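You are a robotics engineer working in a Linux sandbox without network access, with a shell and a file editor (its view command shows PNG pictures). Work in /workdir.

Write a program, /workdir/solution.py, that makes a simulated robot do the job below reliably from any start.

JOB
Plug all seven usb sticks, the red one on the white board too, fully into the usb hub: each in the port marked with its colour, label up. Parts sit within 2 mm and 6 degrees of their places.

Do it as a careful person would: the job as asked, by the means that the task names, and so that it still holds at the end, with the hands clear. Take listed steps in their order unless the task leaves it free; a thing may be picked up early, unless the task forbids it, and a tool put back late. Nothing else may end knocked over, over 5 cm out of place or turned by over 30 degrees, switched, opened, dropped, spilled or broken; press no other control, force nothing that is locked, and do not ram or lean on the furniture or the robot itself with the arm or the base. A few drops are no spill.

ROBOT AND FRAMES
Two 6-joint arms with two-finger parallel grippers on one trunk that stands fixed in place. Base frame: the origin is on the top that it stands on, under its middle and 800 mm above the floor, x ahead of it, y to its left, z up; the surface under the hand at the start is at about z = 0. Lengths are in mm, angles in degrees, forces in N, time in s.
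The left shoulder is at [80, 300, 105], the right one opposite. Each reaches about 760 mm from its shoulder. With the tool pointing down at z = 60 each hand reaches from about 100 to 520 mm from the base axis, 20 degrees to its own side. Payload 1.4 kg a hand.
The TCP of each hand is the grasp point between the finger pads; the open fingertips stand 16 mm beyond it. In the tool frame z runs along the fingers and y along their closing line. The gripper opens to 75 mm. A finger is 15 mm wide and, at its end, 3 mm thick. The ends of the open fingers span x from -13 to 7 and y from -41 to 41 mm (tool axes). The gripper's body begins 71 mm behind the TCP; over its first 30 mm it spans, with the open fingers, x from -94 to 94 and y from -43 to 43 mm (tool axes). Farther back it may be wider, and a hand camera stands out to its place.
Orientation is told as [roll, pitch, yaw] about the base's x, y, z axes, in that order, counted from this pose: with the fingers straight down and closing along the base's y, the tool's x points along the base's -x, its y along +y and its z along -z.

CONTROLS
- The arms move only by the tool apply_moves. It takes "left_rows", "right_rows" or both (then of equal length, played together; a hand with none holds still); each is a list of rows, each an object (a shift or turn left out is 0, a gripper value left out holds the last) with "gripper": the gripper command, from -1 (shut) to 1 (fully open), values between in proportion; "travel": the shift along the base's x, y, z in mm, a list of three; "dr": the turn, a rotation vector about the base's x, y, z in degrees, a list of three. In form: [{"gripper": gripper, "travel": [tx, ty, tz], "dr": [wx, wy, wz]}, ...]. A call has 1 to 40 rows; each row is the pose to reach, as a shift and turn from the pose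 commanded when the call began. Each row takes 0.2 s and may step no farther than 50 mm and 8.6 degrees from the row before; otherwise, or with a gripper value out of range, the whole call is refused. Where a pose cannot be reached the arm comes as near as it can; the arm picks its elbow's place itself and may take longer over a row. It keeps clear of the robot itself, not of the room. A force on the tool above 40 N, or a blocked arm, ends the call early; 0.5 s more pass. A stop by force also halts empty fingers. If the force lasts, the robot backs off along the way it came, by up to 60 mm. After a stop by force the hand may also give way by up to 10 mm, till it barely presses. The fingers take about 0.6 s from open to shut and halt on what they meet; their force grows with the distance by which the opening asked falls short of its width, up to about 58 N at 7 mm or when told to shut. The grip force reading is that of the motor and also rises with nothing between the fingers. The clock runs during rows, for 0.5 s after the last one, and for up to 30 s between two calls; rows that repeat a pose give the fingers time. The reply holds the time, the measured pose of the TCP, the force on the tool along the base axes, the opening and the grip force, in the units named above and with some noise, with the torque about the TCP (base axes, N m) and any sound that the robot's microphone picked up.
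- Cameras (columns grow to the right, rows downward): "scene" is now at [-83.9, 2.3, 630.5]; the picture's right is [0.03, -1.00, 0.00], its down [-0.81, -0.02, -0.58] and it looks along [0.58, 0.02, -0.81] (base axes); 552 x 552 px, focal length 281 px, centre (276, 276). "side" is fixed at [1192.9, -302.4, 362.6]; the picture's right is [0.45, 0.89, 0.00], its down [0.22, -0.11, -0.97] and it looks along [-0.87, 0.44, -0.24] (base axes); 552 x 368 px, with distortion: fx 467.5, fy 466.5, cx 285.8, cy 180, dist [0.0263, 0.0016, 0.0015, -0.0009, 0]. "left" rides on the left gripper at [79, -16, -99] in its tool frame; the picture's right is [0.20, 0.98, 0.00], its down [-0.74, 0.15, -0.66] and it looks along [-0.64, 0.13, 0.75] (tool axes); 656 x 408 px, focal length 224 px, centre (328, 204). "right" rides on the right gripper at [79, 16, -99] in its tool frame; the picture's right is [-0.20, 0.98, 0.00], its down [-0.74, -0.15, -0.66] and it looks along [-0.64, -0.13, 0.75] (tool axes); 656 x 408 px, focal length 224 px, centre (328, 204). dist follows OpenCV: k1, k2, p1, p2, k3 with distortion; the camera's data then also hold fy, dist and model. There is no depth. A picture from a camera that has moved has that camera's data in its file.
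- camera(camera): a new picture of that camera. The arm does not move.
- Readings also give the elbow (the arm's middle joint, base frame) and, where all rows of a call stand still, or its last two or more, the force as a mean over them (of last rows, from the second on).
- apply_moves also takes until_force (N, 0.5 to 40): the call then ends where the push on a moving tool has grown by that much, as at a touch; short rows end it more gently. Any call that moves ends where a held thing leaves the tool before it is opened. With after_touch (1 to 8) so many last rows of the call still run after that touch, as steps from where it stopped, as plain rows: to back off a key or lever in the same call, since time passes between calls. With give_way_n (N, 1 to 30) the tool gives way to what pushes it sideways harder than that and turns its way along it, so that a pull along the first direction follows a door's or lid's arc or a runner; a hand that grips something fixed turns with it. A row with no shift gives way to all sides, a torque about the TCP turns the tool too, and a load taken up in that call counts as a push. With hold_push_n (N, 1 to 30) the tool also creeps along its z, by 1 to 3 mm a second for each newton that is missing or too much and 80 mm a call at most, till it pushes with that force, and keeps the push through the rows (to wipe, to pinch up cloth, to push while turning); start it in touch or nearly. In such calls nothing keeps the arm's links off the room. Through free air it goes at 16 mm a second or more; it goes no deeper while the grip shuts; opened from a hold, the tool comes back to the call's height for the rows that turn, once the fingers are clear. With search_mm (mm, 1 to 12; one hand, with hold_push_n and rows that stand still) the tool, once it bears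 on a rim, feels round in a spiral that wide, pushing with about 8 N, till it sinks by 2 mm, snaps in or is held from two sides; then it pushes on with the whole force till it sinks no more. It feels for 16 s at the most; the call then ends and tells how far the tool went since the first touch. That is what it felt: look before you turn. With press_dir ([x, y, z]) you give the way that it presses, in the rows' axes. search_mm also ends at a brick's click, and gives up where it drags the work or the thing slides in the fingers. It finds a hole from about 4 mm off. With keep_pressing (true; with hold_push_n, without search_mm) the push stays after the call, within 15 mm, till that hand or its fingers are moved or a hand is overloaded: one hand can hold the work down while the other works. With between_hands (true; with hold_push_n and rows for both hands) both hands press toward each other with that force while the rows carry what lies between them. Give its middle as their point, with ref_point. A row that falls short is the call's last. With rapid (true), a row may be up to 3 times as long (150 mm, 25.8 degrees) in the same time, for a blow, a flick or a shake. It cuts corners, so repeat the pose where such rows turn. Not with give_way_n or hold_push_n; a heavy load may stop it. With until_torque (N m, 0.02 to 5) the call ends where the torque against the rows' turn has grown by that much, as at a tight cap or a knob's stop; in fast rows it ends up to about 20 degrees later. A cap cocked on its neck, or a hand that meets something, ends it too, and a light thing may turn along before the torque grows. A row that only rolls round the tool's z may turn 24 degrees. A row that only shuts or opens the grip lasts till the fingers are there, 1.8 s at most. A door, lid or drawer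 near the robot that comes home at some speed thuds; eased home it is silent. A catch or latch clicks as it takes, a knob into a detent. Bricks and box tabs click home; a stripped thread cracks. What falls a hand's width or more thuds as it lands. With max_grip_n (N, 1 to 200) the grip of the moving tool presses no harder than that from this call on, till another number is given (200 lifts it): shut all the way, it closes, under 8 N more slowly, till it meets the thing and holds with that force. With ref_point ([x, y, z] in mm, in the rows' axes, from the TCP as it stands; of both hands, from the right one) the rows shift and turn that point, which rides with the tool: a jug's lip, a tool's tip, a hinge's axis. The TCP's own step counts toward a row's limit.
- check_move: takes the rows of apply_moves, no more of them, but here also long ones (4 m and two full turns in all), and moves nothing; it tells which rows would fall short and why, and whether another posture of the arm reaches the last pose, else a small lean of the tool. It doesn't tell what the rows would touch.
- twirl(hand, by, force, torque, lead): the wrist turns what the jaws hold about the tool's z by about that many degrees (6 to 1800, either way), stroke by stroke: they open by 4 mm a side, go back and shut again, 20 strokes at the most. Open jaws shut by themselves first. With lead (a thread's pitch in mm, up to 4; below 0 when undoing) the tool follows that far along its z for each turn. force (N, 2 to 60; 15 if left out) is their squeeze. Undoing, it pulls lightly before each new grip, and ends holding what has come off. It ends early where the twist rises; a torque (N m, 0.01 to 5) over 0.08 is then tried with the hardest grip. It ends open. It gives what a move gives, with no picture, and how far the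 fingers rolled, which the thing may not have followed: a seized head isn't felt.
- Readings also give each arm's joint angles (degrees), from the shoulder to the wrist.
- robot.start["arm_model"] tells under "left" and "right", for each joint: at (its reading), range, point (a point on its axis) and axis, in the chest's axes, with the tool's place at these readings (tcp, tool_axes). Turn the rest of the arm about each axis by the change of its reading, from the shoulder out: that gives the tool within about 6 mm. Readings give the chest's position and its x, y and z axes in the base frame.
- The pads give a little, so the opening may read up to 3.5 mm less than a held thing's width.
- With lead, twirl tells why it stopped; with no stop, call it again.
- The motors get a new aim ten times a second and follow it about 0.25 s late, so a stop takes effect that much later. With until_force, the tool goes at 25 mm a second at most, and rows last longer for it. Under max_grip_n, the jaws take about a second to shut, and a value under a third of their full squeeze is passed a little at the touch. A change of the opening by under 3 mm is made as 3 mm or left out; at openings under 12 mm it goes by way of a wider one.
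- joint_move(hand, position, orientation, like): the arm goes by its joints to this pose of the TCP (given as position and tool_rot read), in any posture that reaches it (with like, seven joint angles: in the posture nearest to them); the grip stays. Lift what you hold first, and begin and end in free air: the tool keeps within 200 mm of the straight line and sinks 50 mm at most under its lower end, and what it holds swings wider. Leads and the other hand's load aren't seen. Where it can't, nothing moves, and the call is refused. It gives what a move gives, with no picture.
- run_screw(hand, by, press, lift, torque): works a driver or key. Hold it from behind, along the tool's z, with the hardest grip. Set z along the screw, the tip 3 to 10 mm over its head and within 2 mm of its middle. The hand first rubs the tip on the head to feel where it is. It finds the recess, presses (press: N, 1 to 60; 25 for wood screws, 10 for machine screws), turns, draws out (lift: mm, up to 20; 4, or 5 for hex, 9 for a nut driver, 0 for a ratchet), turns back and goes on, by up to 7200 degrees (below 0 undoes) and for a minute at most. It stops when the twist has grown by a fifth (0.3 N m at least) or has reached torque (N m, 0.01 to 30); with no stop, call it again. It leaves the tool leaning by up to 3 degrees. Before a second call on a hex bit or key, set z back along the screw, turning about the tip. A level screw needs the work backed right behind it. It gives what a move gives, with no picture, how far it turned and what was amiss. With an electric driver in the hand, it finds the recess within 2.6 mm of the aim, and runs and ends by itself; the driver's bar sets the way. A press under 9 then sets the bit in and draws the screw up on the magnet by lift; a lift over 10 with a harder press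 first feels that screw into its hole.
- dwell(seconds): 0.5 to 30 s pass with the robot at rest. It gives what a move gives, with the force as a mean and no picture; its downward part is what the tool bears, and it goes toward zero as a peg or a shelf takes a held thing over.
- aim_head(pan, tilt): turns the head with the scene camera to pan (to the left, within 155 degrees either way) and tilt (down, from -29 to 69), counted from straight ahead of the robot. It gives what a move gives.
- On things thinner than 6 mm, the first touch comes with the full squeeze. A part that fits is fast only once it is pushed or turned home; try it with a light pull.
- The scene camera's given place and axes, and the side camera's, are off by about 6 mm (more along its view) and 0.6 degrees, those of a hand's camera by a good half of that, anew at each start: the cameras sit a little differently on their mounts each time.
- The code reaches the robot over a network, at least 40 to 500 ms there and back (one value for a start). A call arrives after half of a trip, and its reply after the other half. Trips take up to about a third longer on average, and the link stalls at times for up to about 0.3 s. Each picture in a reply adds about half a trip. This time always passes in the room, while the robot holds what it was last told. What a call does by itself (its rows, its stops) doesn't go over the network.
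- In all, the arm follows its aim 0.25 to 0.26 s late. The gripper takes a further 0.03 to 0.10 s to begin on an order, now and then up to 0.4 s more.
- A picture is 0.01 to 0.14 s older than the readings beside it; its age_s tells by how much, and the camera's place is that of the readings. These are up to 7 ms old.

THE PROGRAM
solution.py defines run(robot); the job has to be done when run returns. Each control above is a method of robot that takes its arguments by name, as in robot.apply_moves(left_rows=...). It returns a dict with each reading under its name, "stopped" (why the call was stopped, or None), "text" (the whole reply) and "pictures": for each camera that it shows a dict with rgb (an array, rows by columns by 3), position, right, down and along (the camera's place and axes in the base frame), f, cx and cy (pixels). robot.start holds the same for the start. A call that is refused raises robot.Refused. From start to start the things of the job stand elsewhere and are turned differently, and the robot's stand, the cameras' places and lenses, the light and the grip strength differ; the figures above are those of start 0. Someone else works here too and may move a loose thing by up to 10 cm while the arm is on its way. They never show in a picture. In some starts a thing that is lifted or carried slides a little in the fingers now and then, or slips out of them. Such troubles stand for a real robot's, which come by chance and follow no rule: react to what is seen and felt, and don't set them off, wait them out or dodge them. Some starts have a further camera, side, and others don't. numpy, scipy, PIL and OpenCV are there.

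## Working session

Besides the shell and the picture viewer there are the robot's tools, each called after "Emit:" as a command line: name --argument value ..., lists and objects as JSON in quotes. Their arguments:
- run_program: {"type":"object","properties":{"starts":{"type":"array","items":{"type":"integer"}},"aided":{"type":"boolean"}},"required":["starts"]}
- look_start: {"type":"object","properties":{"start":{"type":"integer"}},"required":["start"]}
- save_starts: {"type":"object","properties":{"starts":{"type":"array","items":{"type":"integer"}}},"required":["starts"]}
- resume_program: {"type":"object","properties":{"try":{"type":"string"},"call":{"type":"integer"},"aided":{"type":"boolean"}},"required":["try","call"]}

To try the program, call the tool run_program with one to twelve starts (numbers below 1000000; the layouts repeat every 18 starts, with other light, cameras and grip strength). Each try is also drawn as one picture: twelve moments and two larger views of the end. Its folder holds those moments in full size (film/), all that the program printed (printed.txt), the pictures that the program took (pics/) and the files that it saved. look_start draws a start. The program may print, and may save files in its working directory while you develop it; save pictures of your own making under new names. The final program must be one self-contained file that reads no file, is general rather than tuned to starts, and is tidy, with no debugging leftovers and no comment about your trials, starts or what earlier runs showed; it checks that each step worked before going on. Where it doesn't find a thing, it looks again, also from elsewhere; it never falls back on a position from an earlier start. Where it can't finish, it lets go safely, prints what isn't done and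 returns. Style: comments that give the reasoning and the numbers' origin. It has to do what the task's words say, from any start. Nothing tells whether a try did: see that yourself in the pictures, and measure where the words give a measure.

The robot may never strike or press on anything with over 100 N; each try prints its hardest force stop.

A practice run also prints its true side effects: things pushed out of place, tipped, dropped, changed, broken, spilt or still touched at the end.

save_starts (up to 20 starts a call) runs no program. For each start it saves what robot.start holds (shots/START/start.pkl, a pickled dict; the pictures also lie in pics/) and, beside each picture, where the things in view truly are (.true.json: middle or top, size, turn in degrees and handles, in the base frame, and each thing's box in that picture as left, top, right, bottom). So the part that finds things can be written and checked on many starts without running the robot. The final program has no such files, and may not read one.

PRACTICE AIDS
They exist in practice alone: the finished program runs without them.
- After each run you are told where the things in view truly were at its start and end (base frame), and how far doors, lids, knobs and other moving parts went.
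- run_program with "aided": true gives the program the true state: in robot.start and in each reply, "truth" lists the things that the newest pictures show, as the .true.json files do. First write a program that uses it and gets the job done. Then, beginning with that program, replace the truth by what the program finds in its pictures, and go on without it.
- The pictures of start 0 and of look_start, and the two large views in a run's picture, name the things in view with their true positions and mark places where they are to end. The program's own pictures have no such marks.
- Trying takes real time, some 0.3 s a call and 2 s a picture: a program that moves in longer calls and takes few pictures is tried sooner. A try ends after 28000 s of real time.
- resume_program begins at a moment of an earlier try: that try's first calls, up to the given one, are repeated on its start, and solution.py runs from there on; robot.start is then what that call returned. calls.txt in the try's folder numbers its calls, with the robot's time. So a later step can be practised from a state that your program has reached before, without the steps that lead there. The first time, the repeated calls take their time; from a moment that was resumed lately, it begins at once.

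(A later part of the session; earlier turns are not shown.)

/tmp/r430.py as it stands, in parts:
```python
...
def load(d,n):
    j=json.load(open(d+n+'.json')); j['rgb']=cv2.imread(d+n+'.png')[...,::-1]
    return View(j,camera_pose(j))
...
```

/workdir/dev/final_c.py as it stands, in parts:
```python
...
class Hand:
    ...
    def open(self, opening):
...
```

```bash
cd /workdir; grep -v "blocked\|^map\|   hub \|^leads" runs/038_start524/notes.txt | cut -c1-190 | head -120
```

```text
  17    64 cal left 7 [-0.2 -0.6 -0.4 -1.8 -0.5 -2.3 -3.  -1.   3.5 -0.3  0.   0.1  0.1  0.2  0.8] [214.8 180.6  -0.1] 12
  34   134 cal right 7 [-1.3  1.  -1.8  2.1  0.8 -2.1 -0.4 -4.4 -3.2 -0.6  0.5  0.1  0.   0.3  0.6] [212.4 177.1  -1.2] 33
  62   241 leads red [(0.38, 625.0, 382.0, 90), (0.0, 159.0, -13.0, -66), (0.0, 345.0, 373.0, 120)]
  62   241 leads white [(1.01, 318.0, 17.0, 171), (0.24, 715.0, -418.0, 90), (0.19, 20.0, -28.0, -129)]
  62   241 leads green [(0.78, 74.0, -125.0, -111), (0.1, 653.0, 195.0, 96), (0.02, 99.0, -85.0, 60)]
  62   241 leads orange [(0.71, 159.0, -13.0, -66), (0.14, 416.0, -99.0, -60), (0.04, 143.0, 28.0, 105)]
  62   241 leads black [(0.81, 133.0, -243.0, -9), (0.14, 557.0, -34.0, -96), (0.1, 630.0, 195.0, 96)]
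  62   241 leads yellow [(1.06, 416.0, -99.0, -60), (0.1, 159.0, -13.0, -66), (0.0, 625.0, 385.0, 96)]
  62   241 leads blue [(1.69, 427.0, 14.0, 6), (0.05, 738.0, 185.0, -15), (0.01, 375.0, 21.0, 171)]
  62   241 map (0, 0, -31, -1) no route
  62   241 map (0, 3, -31, -1) no route
  62   241 map (0, 6, -31, -1) [17.0, 6.0]
  62   241 map (0, 0, -33.5, -1) no route
  62   241 map (0, 3, -33.5, -1) [23.0, 6.0]
  62   241 map (0, 6, -33.5, -1) [12.0, 6.0]
  62   241 map (0, 0, -36, -1) no route
  62   241 map (0, 3, -36, -1) [16.0, 6.0]
  62   241 map (0, 6, -36, -1) [6.0, 6.0]
  62   241 map (0, 0, -38.5, -1) [18.0, 6.0]
  62   241 map (0, 3, -38.5, -1) [8.0, 6.0]
  62   241 map (0, 6, -38.5, -1) [6.0, 6.0]
  62   241   plan [('left', (-90, -28, 0), [-126.0, 45.0]), ('left', (0, 6, -33.5, -1), 'red')]
  64   300   spot red 0.81 [619. 382.  16.] 90 ((-0.0), (0.31), 'red', 0.84)
  64   300   plan [('left', (-90, -28, 0), [-126.0, 45.0]), ('left', (0, 6, -33.5, -1), 'red')]
  64   300 red left (-90, -28, 0) to 122
  68   310   inspect red 0.8 ((0.39), ([ 1. ,  0.3,  0.2,  1.1, -0.8,  0.8]))
  69   314   ground 5 0.3 z 9.9 [-6.  -1.8 -0.6]
  74   323   grasp [-1.6 -0.4 -0.6 -0.2 -0.1  0.2] 55.9 [-0.9 -0.3  0.5]
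  80   339   load red 0.62 None ((0.44), ([ 0.4,  0.4, -0. ,  0.1, -1. ,  0.5]))
  81   344   set [-0.7  1.4 -0.3  0.1  0.2  0.2] [ 0.  -0.8  1.2]
  83   348   plan [('left', (0, 6, -33.5, -1), 'red')]
  85   357   inspect red 0.79 ((0.43), ([-1.3, -0.9, -0.7, -0.3,  0.1, -0.7]))
  85   357 red left (0, 6, -33.5, -1) to red
  89   366   inspect red 0.72 ((0.5), ([ 0.8, -0. ,  0.5,  0.2,  0.5,  0.3]))
  95   377   grasp [ 0.4  0.8 -0.7 -0.1 -0.1  0. ] 20.0 [-0.2  0.2  0.2]
  97   386 !! red left (0, 6, -33.5, -1) red stopped in row 30 (left hand): the held thing left the tool; the commanded pose is now the measured one
 100   390   spot red 0.83 [446. 341.   5.] -9 ((-0.0), (0.46), 'red', 0.76)
 100   390   plan [('left', (0, -8, 0), [-126.0, 45.0]), ('left', (0, 3, -36, -1), 'red')]
 102   401   spot red 0.84 [443. 341.   8.] -9 ((-0.0), (0.55), 'red', 0.72)
 102   401 red left (0, -8, 0) to 122
 104   406   inspect red 0.72 ((0.64), ([-0.3,  0.1,  0.1,  0.5, -1.9,  0.7]))
 105   410   ground 5 -5.5 z 7.7 [-1.3 -0.5 -0.2]
 106   413   ground 11 -12.0 z 1.2 [1.7 0.4 0. ]
 107   416   ground 17 -12.1 z 1.1 [-1.2  0.   2.3]
 112   425   grasp [ 3.  -1.5 -0.6 -0.1  0.8 -0.1] 18.9 [1.  0.  0.4]
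 118   441   load red 0.59 ((0.74), False) ((0.74), ([ 0.5,  3. ,  1.3,  0. , -1.1,  1.9]))
 119   446   set [-0.1  1.  -0.1  0.3  0.1  0. ] [-1.  -0.5 -0.6]
 121   449   plan [('left', (0, 3, -36, -1), 'red')]
 123   456   inspect red 0.05 None
 123   456 !! lost red it is not where it seemed to be
 123   456   plan [('left', (0, 0, -38.5, -1), 'red')]
 125   466   inspect red 0.05 None
 125   466   spot red on edge 0.56 [168.  17.   7.] -165 ((-0.0), (0.63), 'red on edge', 0.58)
 125   466 !! lost red it is not where it seemed to be
 153   570 leads red [(1.2, 159.0, 24.0, 171), (0.08, 345.0, 363.0, -60), (0.07, 738.0, 185.0, -21)]
 153   570   plan [('left', (0, 6, 0), [-96.0, 45.0]), ('left', (0, 3, -36, -1), 'red')]
 157   616   spot red underside on edge 0.73 [163.  14.   4.] -165 ((-0.0), (0.75), 'red underside on edge', 0.68)
 157   616   drag left ('poke', -20, 0, 0, -8) [ 6. 24.  0.] [ 4.  9. 13.]
 159   629   spot red on edge 0.73 [161.  13.   4.] -165 ((-0.0), (0.53), 'red on edge', 0.72)
 159   629   drag left ('poke', -20, 0, 0, -8) [ 6. 24.  0.] [ 2.  8. 16.]
 159   629 red left ('poke', -20, 0, 0, -8) to aside
 163   647   ground 5 10.5 z 24.0 [-1.  -1.1  2.9]
 168   656   plan [('left', (0, 6, 0), [-96.0, 45.0]), ('left', (0, 3, -36, -1), 'red')]
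 171   665   spot red underside 0.88 [176.  15.   3.] 180 ((0.27), (0.31), 'red underside', 0.88)
 171   665   plan [('left', (0, 6, 0), [-31.0, -60.0]), ('left', (90, 28, 0), 'over')]
 174   679   spot red underside 0.92 [173.  15.   1.] -180 ((0.42), (0.35), 'red underside', 0.91)
 174   679 red left (0, 6, 0) to 58
 176   688   inspect red underside 0.87 ((0.42), ([ 0.9,  0. ,  0.7,  0. , -0.4, -0.2]))
 177   692   ground 5 6.1 z 5.2 [-1.4  3.   7. ]
 182   701   grasp [-2.  -2.5 -0.7  0.5 -0.6 -0.2] 18.5 [-0.3 -1.6  1.5]
 188   715   load red 0.24 None ((0.58), ([ 1.3, -0.6,  0.5, -0. ,  1.3, -1. ]))
 189   719   set [ 1.3 -0.2 -1.7  0.   0.1  0. ] [ 0.5 -0.6  3.5]
 191   722   plan [('left', (90, 28, 0), 'over')]
 193   730   inspect red underside 0.85 ((0.52), ([-0.4, -0.7, -0.2, -0.1, -0.2,  0.9]))
 193   730 red left (90, 28, 0) to over
 195   734   inspect red underside 0.82 ((0.59), ([ 0.2,  0.4,  0.1,  0.2,  0.1, -0.2]))
 199   744   grasp [-0.3  0.1 -1.   0.  -0.1  0.1] 55.9 [0.6 1.7 1.4]
 204   760   set [-1.2  0.3 -1.5  0.1  0.4  0.2] [ 1.3 -2.5  3.4]
 214   785   grasp [ 0.  -0.  -1.   0.1  0.   0.1] 55.9 [ 0.8  0.1 -1. ]
 219   802   set [-0.3 -1.   1.2 -0.3 -0.1  0.1] [ 0.  -1.  -0.1]
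 222   805   plan [('left', (0, -8, 0), [-96.0, 45.0]), ('left', (0, 3, -36, -1), 'red')]
 225   819   inspect red 0.73 ((0.53), ([-0.3, -2.8, -1.1,  0.5, -0. , -0.8]))
 225   819 red left (0, -8, 0) to 125
 228   825   inspect red 0.74 ((0.56), ([ 0.1,  0. ,  0.1,  0.7, -0. ,  0.3]))
 232   835   grasp [ 0.7 -0.6  0.5 -0.  -0.  -0.1] 18.5 [-0.6  0.  -0.3]
 238   849   load red 0.74 None ((0.44), ([0.1, 0. , 0.1, 0. , 0. , 0.5]))
 239   853   set [ 0.3 -1.3 -0.8  0.3 -0.2 -0. ] [ 0.4 -1.5  1.7]
 241   856   plan [('left', (0, 3, -36, -1), 'red')]
 243   863   inspect red 0.77 ((0.46), ([ 1.6,  3.3, -0.4, -0.1,  0.4, -0.2]))
 243   863 red left (0, 3, -36, -1) to red
 246   869   inspect red 0.76 ((0.55), ([-0.3, -0.3, -0.2,  0.3,  0.3,  0.2]))
 252   880   grasp [ 1.   0.9 -0.6 -0.1  0.2  0.1] 19.6 [-0.3 -0.5  0.9]
 254   887 !! red left (0, 3, -36, -1) red stopped in row 16 (left hand): the held thing left the tool; the commanded pose is now the measured one
 257   890   spot red 0.86 [282.  49.   3.] 81 ((-0.0), (0.34), 'red', 0.76)
 257   890   plan [('left', (-90, 6, 0), [-96.0, 45.0]), ('left', (0, 0, -38.5, -1), 'red')]
 260   904   spot red 0.84 [282.  49.   2.] 81 ((-0.0), (0.43), 'red', 0.76)
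 260   904 red left (-90, 6, 0) to 125
 264   914   inspect red 0.7 ((0.47), ([-0.8, -0.6,  0.4,  0.1, -0.2,  0.3]))
 265   918   ground 5 17.8 z 19.9 [-0.9  1.3 11. ]
 265   918 !! red left (-90, 6, 0) 125 the fingers find no ground
 267   921   plan [('left', (-90, 18, 0), [24.0, 45.0]), ('left', (0, 0, -38.5, -1), 'red')]
 270   928   spot red 0.91 [281.  48.   2.] 81 ((-0.0), (0.39), 'red', 0.77)
 270   928 red left (-90, 18, 0) to 137
 273   938 !! red left (-90, 18, 0) 137 the hand does not get to its place
 276   952   plan [('right', (180, -8, 0), [-144.0, -45.0]), ('left', (0, -14, 24), 'white')]
 276   952   plan [('left', (0, -8, 0), 'green')]
```

```bash
cd /workdir; grep -v "blocked\|^map\|   hub \|^leads" runs/038_start523/notes.txt | cut -c1-190 | head -140
```

```text
  16    54 cal left 7 [-1.6  0.  -0.3  0.3 -0.5  1.9 -0.8 -0.5 -1.1 -0.3  0.4  0.3  0.1  0.2  0.7] [208.9 182.2   0.9] 20
  32   113 cal right 7 [-1.   0.6 -0.6  1.6 -0.5 -1.   1.5  2.   3.7 -0.2  0.1  0.2  0.   0.2  0.6] [205.7 179.9  -0.5] 43
  60   203 leads red [(0.21, 594.0, 400.0, 90), (0.04, 573.0, 369.0, -150), (0.0, 308.0, -31.0, -114)]
  60   203 leads white [(0.42, 382.0, 324.0, -90), (0.25, 463.0, 159.0, -60), (0.14, 566.0, -196.0, 180)]
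  60   203 leads green [(1.99, 252.0, -91.0, -99), (0.04, 635.0, 209.0, 96), (0.01, 555.0, 144.0, 6)]
  60   203 leads orange [(1.3, 308.0, -30.0, -111), (0.22, 406.0, 16.0, 0), (0.0, 301.0, 24.0, 114)]
  60   203 leads black [(1.27, 272.0, -189.0, 6), (0.16, 553.0, -43.0, -81), (0.12, 612.0, 208.0, 99)]
  60   203 leads yellow [(1.59, 406.0, 16.0, 0), (0.19, 304.0, -24.0, -111), (0.0, 355.0, 22.0, 180)]
  60   203 leads blue [(1.18, 360.0, -162.0, -96), (0.03, 730.0, 217.0, 21), (0.0, 272.0, -188.0, 6)]
  60   203 map (0, 0, -31, -1) [17.0, None]
  60   203 map (0, 3, -31, -1) [8.0, 25.0]
  60   203 map (0, 6, -31, -1) [6.0, 14.0]
  60   203 map (0, 0, -33.5, -1) [9.0, 25.0]
  60   203 map (0, 3, -33.5, -1) [6.0, 14.0]
  60   203 map (0, 6, -33.5, -1) [6.0, 6.0]
  60   203 map (0, 0, -36, -1) [6.0, 17.0]
  60   203 map (0, 3, -36, -1) [6.0, 6.0]
  60   203 map (0, 6, -36, -1) [6.0, 6.0]
  60   203 map (0, 0, -38.5, -1) [6.0, 6.0]
  60   203 map (0, 3, -38.5, -1) [6.0, 6.0]
  60   203 map (0, 6, -38.5, -1) [6.0, 6.0]
  60   203    grazes red left (0, 0, -31, -1)
  60   203    grazes red left (0, 0, -33.5, -1)
  60   203    grazes red left (0, 3, -31, -1)
  60   203   plan [('left', (-90, -28, 0), [-126.0, 45.0]), ('left', (0, 3, -33.5, -1), 'red')]
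  62   243   spot red 0.75 [585. 406.  17.] 84 ((-0.0), (0.3), 'red', 0.79)
  62   243   plan [('left', (-90, -28, 0), [-126.0, 45.0]), ('left', (0, 3, -33.5, -1), 'red')]
  62   243 red left (-90, -28, 0) to 122
  66   251   inspect red 0.79 ((0.37), ([-1.5, -0.3,  0.5,  1.2, -1.1,  0.3]))
  67   254   ground 5 -0.4 z 4.8 [-4.  -0.9  0.1]
  72   262   grasp [-1.2  0.2 -1.5 -0.  -0.3  0.1] 55.8 [ 0.9 -0.2  1.1]
  77   274   load red 0.46 None ((0.42), ([ 0.9, -0.3,  1.2,  0.1, -1.3,  0.1]))
  78   277   set [-0.8  0.4  0.9  0.2  0.4 -0.2] [0.1 0.7 0.4]
  80   280   plan [('left', (0, 3, -33.5, -1), 'red')]
  83   289   inspect red 0.74 ((0.52), ([-0.1,  1.5, -0.6,  0.1,  0.3,  0.4]))
  83   289 red left (0, 3, -33.5, -1) to red
  85   292   inspect red 0.79 ((0.55), ([-0.3,  0.2, -0.4,  0.3,  0.2,  0.1]))
  91   301   grasp [-0.4  0.3  0.2 -0.2 -0.1  0.1] 19.8 [ 0.4  0.3 -0.6]
  96   315   load red 0.69 ((0.58), False) ((0.58), ([-0.3, -1.2, -0.5,  0. ,  2. , -1.9]))
 100   322   load red 0.72 ((0.59), False) ((0.46), ([-0.3, -0.5, -0.9,  0. ,  2.6, -1.3]))
 100   322   touch red [-1.8  5.2 -1.5] [ 0.   4.  -3.6 -0.   7.  -7.7] grip [ 0.8 -2.5 -3.3  0.   4.7 -3.9] [-3.1 -0.9  0.4]
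 102   333   load red 0.68 ((0.59), False) ((0.46), ([-0.1, -0.3, -0. ,  0. ,  0.1, -0.3]))
 102   333   swept red [0.7 0.5 0.2] [ 0.6  0.3 -0.2] [-3.1  1.5 -0.8]
 103   337   drawn back [-6.4 -0.3  0.4]
 106   341   load red 0.66 ((0.62), False) ((0.45), ([-0.1, -0.5, -0.1,  0. ,  0.2, -0.7]))
 106   341   touch red [ 0.6  4.2 -0.6] [-0.   4.3 -0.3 -0.1  4.9 -6.8] grip [ 0.1 -2.8 -2.9  0.   5.3 -4.9] [-4.   0.4  0. ]
 109   355   load red 0.68 ((0.58), False) ((0.48), ([-0.1, -0.1,  0.1,  0. , -0.4,  0.5]))
 109   355   swept red [ 1.2 -1.  -1.2] [ 0.7 -1.8 -0.9] [-3.9 -1.4 -2.8]
 110   359   drawn back [-4.7  0.4  1.4]
 113   363   load red 0.67 ((0.62), False) ((0.47), ([-0.2, -0.3, -0.1,  0. ,  0.2, -0.1]))
 113   363   touch red [-0.2  2.8 -0.2] [-0.   2.8 -0.3  0.   4.8 -6. ] grip [ 0.1 -3.1 -3.1  0.1  5.4 -4.9] [-3.3  0.2  0.1]
 115   380 !! red left (0, 3, -33.5, -1) red the stick has slipped
 117   384 !! trouble red stopped in row 8 (left hand): the held thing left the tool; the commanded pose is now the measured one
 119   389   plan [('left', (0, 6, -31, -1), 'red')]
 122   402   inspect red 0.04 None
 122   402 !! lost red it is not where it seemed to be
 122   402   plan [('left', (0, 0, -31, -1), 'red')]
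 124   410   inspect red 0.04 None
 124   410 !! lost red it is not where it seemed to be
 152   497 leads red [(0.68, 209.0, 377.0, -114), (0.05, 308.0, -29.0, -105), (0.04, 316.0, 401.0, 114)]
 152   497   plan [('left', (180, -8, 0), [-96.0, 45.0]), ('left', (0, 6, -31, -1), 'red')]
 155   535   spot red 0.8 [206. 376.   4.] -114 ((-0.0), (0.3), 'red', 0.79)
 155   535 red left (180, -8, 0) to 125
 157   543   inspect red 0.75 ((0.48), ([ 0.2, -0.2, -0. ,  0.1, -0.2, -0.8]))
 158   546   ground 5 1.9 z 3.1 [-0.3 -0.2  8.5]
 163   553   grasp [ 0.7  0.9 -0.6 -0.2  0.1  0.1] 18.6 [ 1.1 -0.7  0.9]
 169   571   load red 0.75 None ((0.54), ([ 0.4, -0.3, -0.4, -0. ,  0.4,  0.3]))
 170   574   set [-0.   0.6  1.1  0.2  0.1  0. ] [-0.8  0.1  0.3]
 172   576   plan [('left', (0, 6, -31, -1), 'red')]
 175   588   inspect red 0.8 ((0.47), ([-0.4,  2.4, -1.3,  0.1,  0.4,  0.1]))
 175   588 red left (0, 6, -31, -1) to red
 177   591   inspect red 0.8 ((0.54), ([-0.2,  0.1, -0.3,  0.2,  0.4, -0.1]))
 181   598   grasp [-0.6  1.7  0.7 -0.3 -0.2 -0.1] 19.8 [ 0.4 -0.1 -0.5]
 186   611   load red 0.71 None ((0.51), ([ 1.1,  0.3,  0.6,  0. ,  0.5, -0.5]))
 188   615 !! red left (0, 6, -31, -1) red stopped in row 1 (left hand): the held thing left the tool; the commanded pose is now the measured one
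 191   617   spot red 0.86 [160. 322.   4.] -9 ((-0.0), (0.37), 'red', 0.8)
 192   632   drag left ('poke', -4, 120, 0, -8) [12. 59.  0.] [-8. 11. 35.]
 194   643   spot red 0.86 [160. 321.   4.] -9 ((-0.0), (0.32), 'red', 0.83)
 194   643 red left ('poke', -4, 120, 0, -8) to aside
 196   649   ground 5 1.8 z 3.7 [-1.6  0.7  8.1]
 201   658   plan [('left', (0, -8, 0), [-96.0, 45.0]), ('left', (0, 0, -31, -1), 'red')]
 205   671   spot red 0.88 [170. 368.   2.] -9 ((-0.0), (0.35), 'red', 0.85)
 205   671   plan [('left', (0, -8, 0), [-96.0, 45.0]), ('left', (0, 0, -31, -1), 'red')]
 205   671 red left (0, -8, 0) to 125
 207   678   inspect red 0.79 ((0.43), ([ 0.2, -0.8, -0.2,  1. ,  0.8, -0.2]))
 208   682   ground 5 -2.1 z 4.1 [-0.8 -1.6  4.7]
 213   689   grasp [-1.4  0.3  0.2 -0.1  0.2  0. ] 18.6 [0.2 0.4 0.8]
 221   708   load red 0.75 None ((0.44), ([ 0. ,  0. , -0.4, -0. ,  1.6,  0. ]))
 222   711   set [-0.1  0.8  0.   0.3 -0.   0. ] [-0.3  0.4 -0.8]
 224   713   plan [('left', (0, 0, -31, -1), 'red')]
 226   719   inspect red 0.84 ((0.49), ([0.6, 0.6, 0.3, 0.1, 0.3, 0.5]))
 226   719 red left (0, 0, -31, -1) to red
 228   722   inspect red 0.73 ((0.57), ([-0.4,  0.2, -0.4,  0.2,  0. ,  0.1]))
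 232   728   grasp [ 0.2 -0.9  0.4 -0.  -0.1 -0.1] 19.8 [-0.8 -0.3 -0.5]
 237   742   load red 0.7 None ((0.56), ([ 0.1, -0.1,  0.3,  0. , -0.3,  0.5]))
 241   749   load red 0.7 ((0.59), False) ((0.45), ([-0.2, -0.7, -0.9,  0. ,  2.9, -2.9]))
 241   749   touch red [-0.5  4.9 -1.7] [ 0.   4.6 -2.1  0.3  7.  -8.5] grip [ 0.7 -0.8 -0.8  0.   2.4 -2.5] [-2.8 -0.3 -0.7]
 243   759   load red 0.72 ((0.57), False) ((0.46), ([-0. , -0. ,  0.1,  0. , -0.2,  0.1]))
 243   759   swept red [ 1.   1.6 -0.8] [ 0.6  2.2 -0.9] [-5.4 -0.9 -1.1]
 244   763   drawn back [-6.2 -0.8  0.8]
 247   767   load red 0.71 ((0.58), False) ((0.46), ([-0. , -0.1,  0. ,  0. , -0.1, -0.1]))
 247   767   touch red [ 0.5  5.6 -0. ] [-0.   5.8  0.3  0.1  4.6 -6. ] grip [ 0.  -0.7 -0.3  0.   2.8 -2.9] [-3.6 -1.  -0.2]
 250   781   load red 0.68 ((0.58), False) ((0.48), ([ 0. ,  0. , -0. ,  0. ,  0.1,  0.1]))
 250   781   swept red [ 1.4 -1.1 -1. ] [ 1.1 -1.8 -1.4] [-3.5 -1.4 -4.2]
 251   785   drawn back [-0.4 -0.6 -1.3]
 255   791   load red 0.71 ((0.59), False) ((0.45), ([-0. , -0.1, -0.1,  0. ,  0.2, -0.3]))
 255   791   touch red [-0.1  3.9 -0.4] [-0.   3.9 -0.5  0.   4.5 -6.3] grip [ 0.1 -0.9 -0.5  0.1  3.  -3.2] [-3.   0.2 -0.4]
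 258   808   load red 0.72 ((0.58), False) ((0.45), ([ 0. , -0.1,  0.1,  0. , -0.2, -0. ]))
 258   808   swept red [0.7 1.8 0.7] [-0.   1.7  1. ] [-3.4  2.2  0.3]
 259   812   drawn back [-7.2  0.6  1.2]
 262   816   load red 0.71 ((0.6), False) ((0.46), ([-0. , -0.1,  0.1,  0. , -0.2, -0. ]))
 262   816   touch red [0.1 4.6 0.3] [-0.   4.6  0.3 -0.1  4.6 -6.1] grip [-0.  -0.9 -0.3  0.1  2.9 -3.2] [-1.8  1.1 -0.7]
 266   836   load red 0.69 ((0.59), False) ((0.47), ([-0. , -0.1,  0. ,  0. ,  0. , -0.1]))
 266   836   swept red [ 0.3  0.3 -0.7] [-0.3  0.2 -0.9] [-4.  -0.7 -0.3]
 267   841   drawn back [-5.5  0.2  0.4]
 267   841 !! red left (0, 0, -31, -1) red the plug does not find the port
 272   858   set [-1.   2.8 -1.5  0.6  0.2 -0. ] [0.3 0.7 1. ]
 274   860   plan [('left', (0, 0, -36, -1), 'red')]
 276   868   inspect red 0.79 ((0.5), ([ 0.1,  0.1, -0.2,  0.1,  0.5, -0.5]))
 276   868 red left (0, 0, -36, -1) to red
 278   871   inspect red 0.79 ((0.58), ([-0.9, -0.2, -0.6,  0.3, -0.1,  0.2]))
 284   879   grasp [ 0.4  0.3 -0.1 -0.1  0.1 -0.1] 19.5 [-0.6 -0.5 -0.1]
 289   894   load red 0.74 ((0.64), False) ((0.54), ([-0.3, -0.4, -0.3,  0. ,  0.8, -0.1]))
 294   903   load red 0.72 ((0.58), False) ((0.44), ([-0.1, -0.7, -0.7,  0. ,  2.5, -2.5]))
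 294   903   touch red [-0.7  3.7 -2.3] [ 0.   3.3 -2.9  0.2  6.5 -8.5] grip [ 0.9 -1.4 -1.7 -0.   2.8 -2.7] [-3.2 -1.1  0.4]
 296   913   load red 0.73 None ((0.45), ([-0.1,  0. , -0.1,  0. ,  0.2,  0.8]))
 296   913   swept red [ 2.4 -1.1 -1.1] [ 2.4 -1.4 -1.3] [-4.5 -3.2 -1.3]
 296   913    dropped rows [25 26] of 27
 297   920   pushed red 18.0 [ 6.5  0.7 -0. ] [-1.6  5.2  0.3]
 297   920    dropped rows [26] of 27
 298   926    ?? left ["left hand out of reach, approached as far as the arm can: row 26 (row 26: the arm would meet the robot's body; short by 3.0 mm and"]
 298   926   pushed red 20.0 [7.9 0.9 0.7] [0.8 5.2 2.1]
 301   928   depth red 0.73 6 ((0.47), ([ 7.2, -0.3, -0.4, -0.6,  1.5, -3. ]))
 301   928 red in 7.2 left
 305   939   depth red 0.7 3 ((0.42), ([ 7. , -0.3, -0.6, -0.5,  2.1, -3.2]))
 305   939 red in 7.0 left
 311   948   grasp [ 0.6  0.6  1.5  0.2 -0.1  0. ] 19.8 [-0.7 -0.2 -0.8]
 312   954   pushed red 20.0 [12.6  0.3 -0.6] [1.2 1.2 0.3]
 315   957   depth red 0.68 9 ((0.5), ([12. , -0.3, -0.3, -0. ,  0.8, -3. ]))
 315   957 red in 12.0 left
```

```bash
cd /workdir; ls shots | tr '\n' ' '; python3 - <<'E'
import json,glob
f=sorted(glob.glob('shots/0/pics/*scene*.true.json')+glob.glob('shots/0/*scene*.true.json'))
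print(f)
d=json.load(open(f[0]))
print(type(d)); 
for t in (d if isinstance(d,list) else d.get('things',d)): print(str(t)[:260])
E
```

```text
0 1 10 11 12 13 14 15 16 17 2 3 4 5 6 7 8 9 ['shots/0/pics/000_scene.true.json']
<class 'dict'>
{'name': 'usb stick', 'centre': [679.0, 355.0, 17.0], 'size': [57.0, 20.0, 9.0], 'yaw': -89.0, 'tilt': 0, 'foot_top_z': [13.0, 21.0]}
{'name': 'usb stick', 'centre': [152.0, -21.0, 4.0], 'size': [57.0, 20.0, 9.0], 'yaw': 114.0, 'tilt': 0, 'foot_top_z': [0.0, 9.0], 'box': [279, 344, 303, 359]}
{'name': 'usb stick', 'centre': [270.0, -193.0, 4.0], 'size': [57.0, 20.0, 9.0], 'yaw': -62.0, 'tilt': 0, 'foot_top_z': [0.0, 9.0], 'box': [348, 303, 369, 316]}
{'name': 'usb stick', 'centre': [402.0, -118.0, 4.0], 'size': [57.0, 20.0, 9.0], 'yaw': -106.0, 'tilt': 0, 'foot_top_z': [0.0, 9.0], 'box': [316, 263, 337, 273]}
{'name': 'usb stick', 'centre': [378.0, 230.0, 4.0], 'size': [57.0, 20.0, 9.0], 'yaw': -72.0, 'tilt': 0, 'foot_top_z': [0.0, 9.0], 'box': [193, 265, 214, 274]}
{'name': 'usb stick', 'centre': [476.0, -218.0, 4.0], 'size': [57.0, 20.0, 9.0], 'yaw': -71.0, 'tilt': 0, 'foot_top_z': [0.0, 9.0], 'box': [349, 245, 368, 254]}
{'name': 'usb stick', 'centre': [169.0, -187.0, 4.0], 'size': [57.0, 20.0, 9.0], 'yaw': 125.0, 'tilt': 0, 'foot_top_z': [0.0, 9.0], 'box': [351, 339, 372, 356]}
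{'name': 'crimp pin', 'centre': [404.0, 294.0, 3.0], 'size': [16.0, 8.0, 6.0], 'yaw': -59.0, 'tilt': 0, 'foot_top_z': [0.0, 6.0]}
{'name': 'bench scale', 'centre': [425.0, -400.0, 9.0], 'size': [170.0, 220.0, 18.0], 'yaw': -90.0, 'tilt': 0, 'foot_top_z': [0.0, 18.0], 'box': [391, 234, 456, 297]}
{'name': 'camera target plate', 'centre': [533.0, 275.0, 14.0], 'size': [54.0, 54.0, 2.0], 'yaw': -91.0, 'tilt': 0, 'foot_top_z': [13.0, 14.0], 'box': [189, 222, 209, 235]}
{'name': 'bench scale tare button', 'centre': [339.0, -455.0, 19.0], 'handles': [[339.0, -455.0, 21.0]], 'moves': 'slides', 'axis': [0.0, 0.0, -1.0], 'now': -0.0, 'shut_open': [0.0, 2.0]}
{'name': 'copier power key', 'centre': [590.0, -366.0, 46.0], 'handles': [[590.0, -366.0, 48.0]], 'moves': 'slides', 'axis': [0.0, 0.0, -1.0], 'now': -0.0, 'shut_open': [0.0, 2.0]}
{'name': 'dowel pin', 'centre': [416.0, 91.0, 29.0], 'size': [10.0, 10.0, 50.0], 'yaw': -90.0, 'tilt': 0, 'foot_top_z': [4.0, 54.0], 'box': [251, 249, 255, 260]}
{'name': 'dowel pin', 'centre': [364.0, 91.0, 29.0], 'size': [10.0, 10.0, 50.0], 'yaw': -90.0, 'tilt': 0, 'foot_top_z': [4.0, 54.0], 'box': [249, 264, 254, 275]}
{'name': 'red test lead', 'centre': [395.0, 494.0, 3.0], 'corners': [[463.0, 689.0, 3.0], [463.0, 689.0, 3.0], [391.0, 311.0, 3.0], [400.0, 300.0, 3.0]], 'top_z': 3.0, 'box': [121, 262, 181, 274]}
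{'name': 'pin stand', 'centre': [390.0, 65.0, 9.0], 'size': [90.0, 90.0, 18.0], 'yaw': -90.0, 'tilt': 0, 'foot_top_z': [0.0, 18.0], 'box': [244, 253, 279, 283]}
```

```bash
cd /workdir; python3 - <<'E'
import glob,re,collections
# outcomes of carries to a port by roll, over the recent DEV runs
st=collections.defaultdict(lambda: collections.Counter())
for f in sorted(glob.glob('runs/0[23]*_start*/notes.txt')):
    if int(f[5:8])<26: continue
    cur=None
    for l in open(f):
        m=re.match(r'\s*\d+\s+\d+ (\w+) (left|right) \(([-\d., ]+)\) to (\w+)$',l.rstrip())
        if m:
            g=eval(m[3]); cur=None
            if m[1]==m[4]:
                cur=abs(g[2]); st[cur]['n']+=1; rubs=0
            continue
        if cur is None: continue
        if ' swept ' in l: st[cur]['rubs']+=1
        if '!! ' in l and 'push' not in l:
            k='left tool' if 'left the tool' in l else 'slipped' if 'slipped' in l else 'noport' if 'find the port' in l else 'other'
            st[cur][k]+=1; 
            if cur>=30: print(f[5:20],l.strip()[:130])
            cur=None
for k in sorted(st): print(k,dict(st[k]))
E
```

```text
026_start140/no 111   343 !! lost red there is no way to take it to its port
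026_start146/no 120   367 !! red left (0, 6, -43.5) red stopped in row 7 (left hand): the held thing left the tool; the commanded pose is now the 
027_start158/no 122   427 !! red left (0, 6, -31) red stopped in row 29 (left hand): the held thing left the tool; the commanded pose is now the m
027_start158/no 161   526 !! red left (0, 6, -33.5) red stopped in row 17 (left hand): the held thing left the tool; the commanded pose is now the
029_start182/no 127   446 !! red left (0, 6, -33.5, -1) red stopped in row 5 (left hand): the held thing left the tool; the commanded pose is now 
030_start199/no 95   379 !! red left (0, 0, -31, -1) red DROP
030_start212/no 100   368 !! red left (0, 3, -33.5, -1) red DROP
030_start217/no 98   308 !! red left (0, 0, -33.5, -1) red DROP
030_start218/no 97   317 !! red left (0, 6, -33.5, -1) red DROP
032_start320/no 106   386 !! red left (0, 3, -33.5, -1) red stopped in row 5 (left hand): the held thing left the tool; the commanded pose is now 
038_start523/no 115   380 !! red left (0, 3, -33.5, -1) red the stick has slipped
038_start523/no 188   615 !! red left (0, 6, -31, -1) red stopped in row 1 (left hand): the held thing left the tool; the commanded pose is now th
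038_start523/no 267   841 !! red left (0, 0, -31, -1) red the plug does not find the port
038_start524/no 97   386 !! red left (0, 6, -33.5, -1) red stopped in row 30 (left hand): the held thing left the tool; the commanded pose is now 
038_start524/no 254   887 !! red left (0, 3, -36, -1) red stopped in row 16 (left hand): the held thing left the tool; the commanded pose is now t
0 {'n': 328, 'rubs': 319, 'left tool': 1, 'other': 40, 'noport': 2}
16 {'n': 13, 'rubs': 14}
24 {'n': 19, 'rubs': 16, 'left tool': 1, 'other': 3}
31 {'n': 11, 'rubs': 14, 'left tool': 2, 'other': 1, 'noport': 1}
33.5 {'n': 24, 'rubs': 18, 'left tool': 4, 'other': 3, 'slipped': 1}
36 {'n': 3, 'rubs': 2, 'left tool': 1}
38 {'n': 1, 'rubs': 1, 'other': 1}
43.5 {'n': 1, 'left tool': 1}
```

```bash
cd /workdir; python3 - <<'E'
import json,glob
for s in range(18):
    seen={}
    for f in glob.glob(f'shots/{s}/pics/*.true.json'):
        d=json.load(open(f))
        for t in (d if isinstance(d,list) else d.get('things',d)):
            c=t.get('centre')
            if c and t['name']!='usb stick': seen[(t['name'],tuple(c))]=t
    hub=[k[1] for k in seen if 'hub' in k[0]]
    st=[k[1] for k in seen if k[0]=='pin stand']
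    pins=[k[1][:2] for k in seen if k[0]=='dowel pin']
    print(s,hub,st,pins)
    if s==0: print(sorted({k[0] for k in seen}))
E
grep -n "def \|^class " dev/p2.py dev/p3.py
```

```text
0 [] [(390.0, 65.0, 9.0)] [(416.0, 91.0), (364.0, 91.0)]
['bench scale', 'bench scale tare button', 'camera target plate', 'copier power key', 'crimp pin', 'dowel pin', 'pin stand', 'red test lead']
1 [] [(340.0, 115.0, 9.0)] [(366.0, 141.0), (314.0, 141.0)]
2 [] [(340.0, 115.0, 9.0)] [(366.0, 141.0), (314.0, 141.0)]
3 [] [(390.0, 65.0, 9.0)] [(416.0, 91.0), (364.0, 91.0)]
4 [] [(340.0, -35.0, 9.0)] [(366.0, -61.0), (314.0, -61.0)]
5 [] [] [(366.0, 91.0)]
6 [] [] [(366.0, 91.0), (314.0, 91.0)]
7 [] [] [(416.0, 91.0), (364.0, 91.0)]
8 [] [] [(366.0, 91.0), (314.0, 91.0)]
9 [] [(390.0, -35.0, 9.0)] [(416.0, -61.0), (364.0, -61.0)]
10 [] [] [(416.0, 41.0), (364.0, 41.0)]
11 [] [] []
12 [] [] []
13 [] [] []
14 [] [] [(366.0, 141.0), (314.0, 141.0)]
15 [] [(390.0, 65.0, 9.0)] [(416.0, 91.0), (364.0, 91.0)]
16 [] [] [(366.0, 41.0)]
17 [] [] []
dev/p2.py:7:def camera_pose(picture):
dev/p2.py:14:class View:
dev/p2.py:17:    def __init__(self, picture, pose):
dev/p2.py:24:    def project(self, T, points):
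dev/p2.py:29:    def pixels(self, points):
dev/p2.py:32:    def rays(self, box):
dev/p2.py:37:    def box_round(self, uv, margin=0):
dev/p2.py:43:    def hide(self, T, corners, margin):
dev/p2.py:53:    def without(self, bodies, margin):
dev/p2.py:61:    def flatten(self, z, x_range, y_range, step):
dev/p2.py:69:def cut(image, box):
dev/p2.py:73:def on_plane(T, rays, axis, level):
dev/p2.py:81:def cover(distance, blur):
dev/p2.py:87:def band(x, half, blur):
dev/p2.py:91:def rounded_box(x, y, half_x, half_y, radius):
dev/p2.py:96:def high_pass(image, mask, sigma):
dev/p2.py:103:def contrast(image, mask, sigma):
dev/p2.py:109:def likeness(image, mask, template, weights):
dev/p2.py:122:def within(spread, fixed=np.zeros(6)):
dev/p2.py:127:def match_layers(patches, T, stiffness, prior, rounds):
dev/p2.py:167:class Mark:
dev/p2.py:170:    def __init__(self, centre, normal, half, rim, tint, text):
dev/p2.py:174:    def local(self, T, rays):
dev/p2.py:178:    def layers(self, T, rays):
dev/p2.py:184:    def window(self, view, T):
dev/p2.py:203:def port_y(colour, order):
dev/p2.py:207:def hub_marks(order):
dev/p2.py:217:def mark_scores(view, T, mark, radius):
dev/p2.py:232:def fit_hub(view, T, marks, radius):
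dev/p2.py:266:        def misses(x):
dev/p2.py:285:def find_hub(view):
dev/p3.py:5:def arc(x, y, half_x, half_y, first, last):
dev/p3.py:22:def paper_of(colour):
dev/p3.py:26:def stick_corners(margin=0.0):
dev/p3.py:32:def on_axis(port, depth):
dev/p3.py:37:def stick_at(middle, yaw):
dev/p3.py:41:def middle_of(S):
dev/p3.py:45:def on_edge(S, roll):
dev/p3.py:49:class StickDrawing:
dev/p3.py:52:    def __init__(self, T, rays, kind, blur):
dev/p3.py:98:    def at(self, z):
dev/p3.py:101:    def body_edge(self, z):
dev/p3.py:106:    def plug_edge(self, z):
dev/p3.py:110:    def spot(self, x, y, half_x, half_y):
dev/p3.py:114:    def lettering(self):
dev/p3.py:124:    def layers(self):
dev/p3.py:132:    def template(self, sigma):
dev/p3.py:147:def spot_sticks(view, kind, centre, reach):
dev/p3.py:171:def match_stick(view, T, kind, radius, close=False):
dev/p3.py:193:def at_known_distance(T, spread):
dev/p3.py:204:def along_sight(S, camera, normal, distance):
dev/p3.py:210:def fit_stick(view, T, kind, stiffness, prior=None):
dev/p3.py:234:def colour_of(view, T, guess):
dev/p3.py:252:def find_sticks(view, kind, centre, reach):
```

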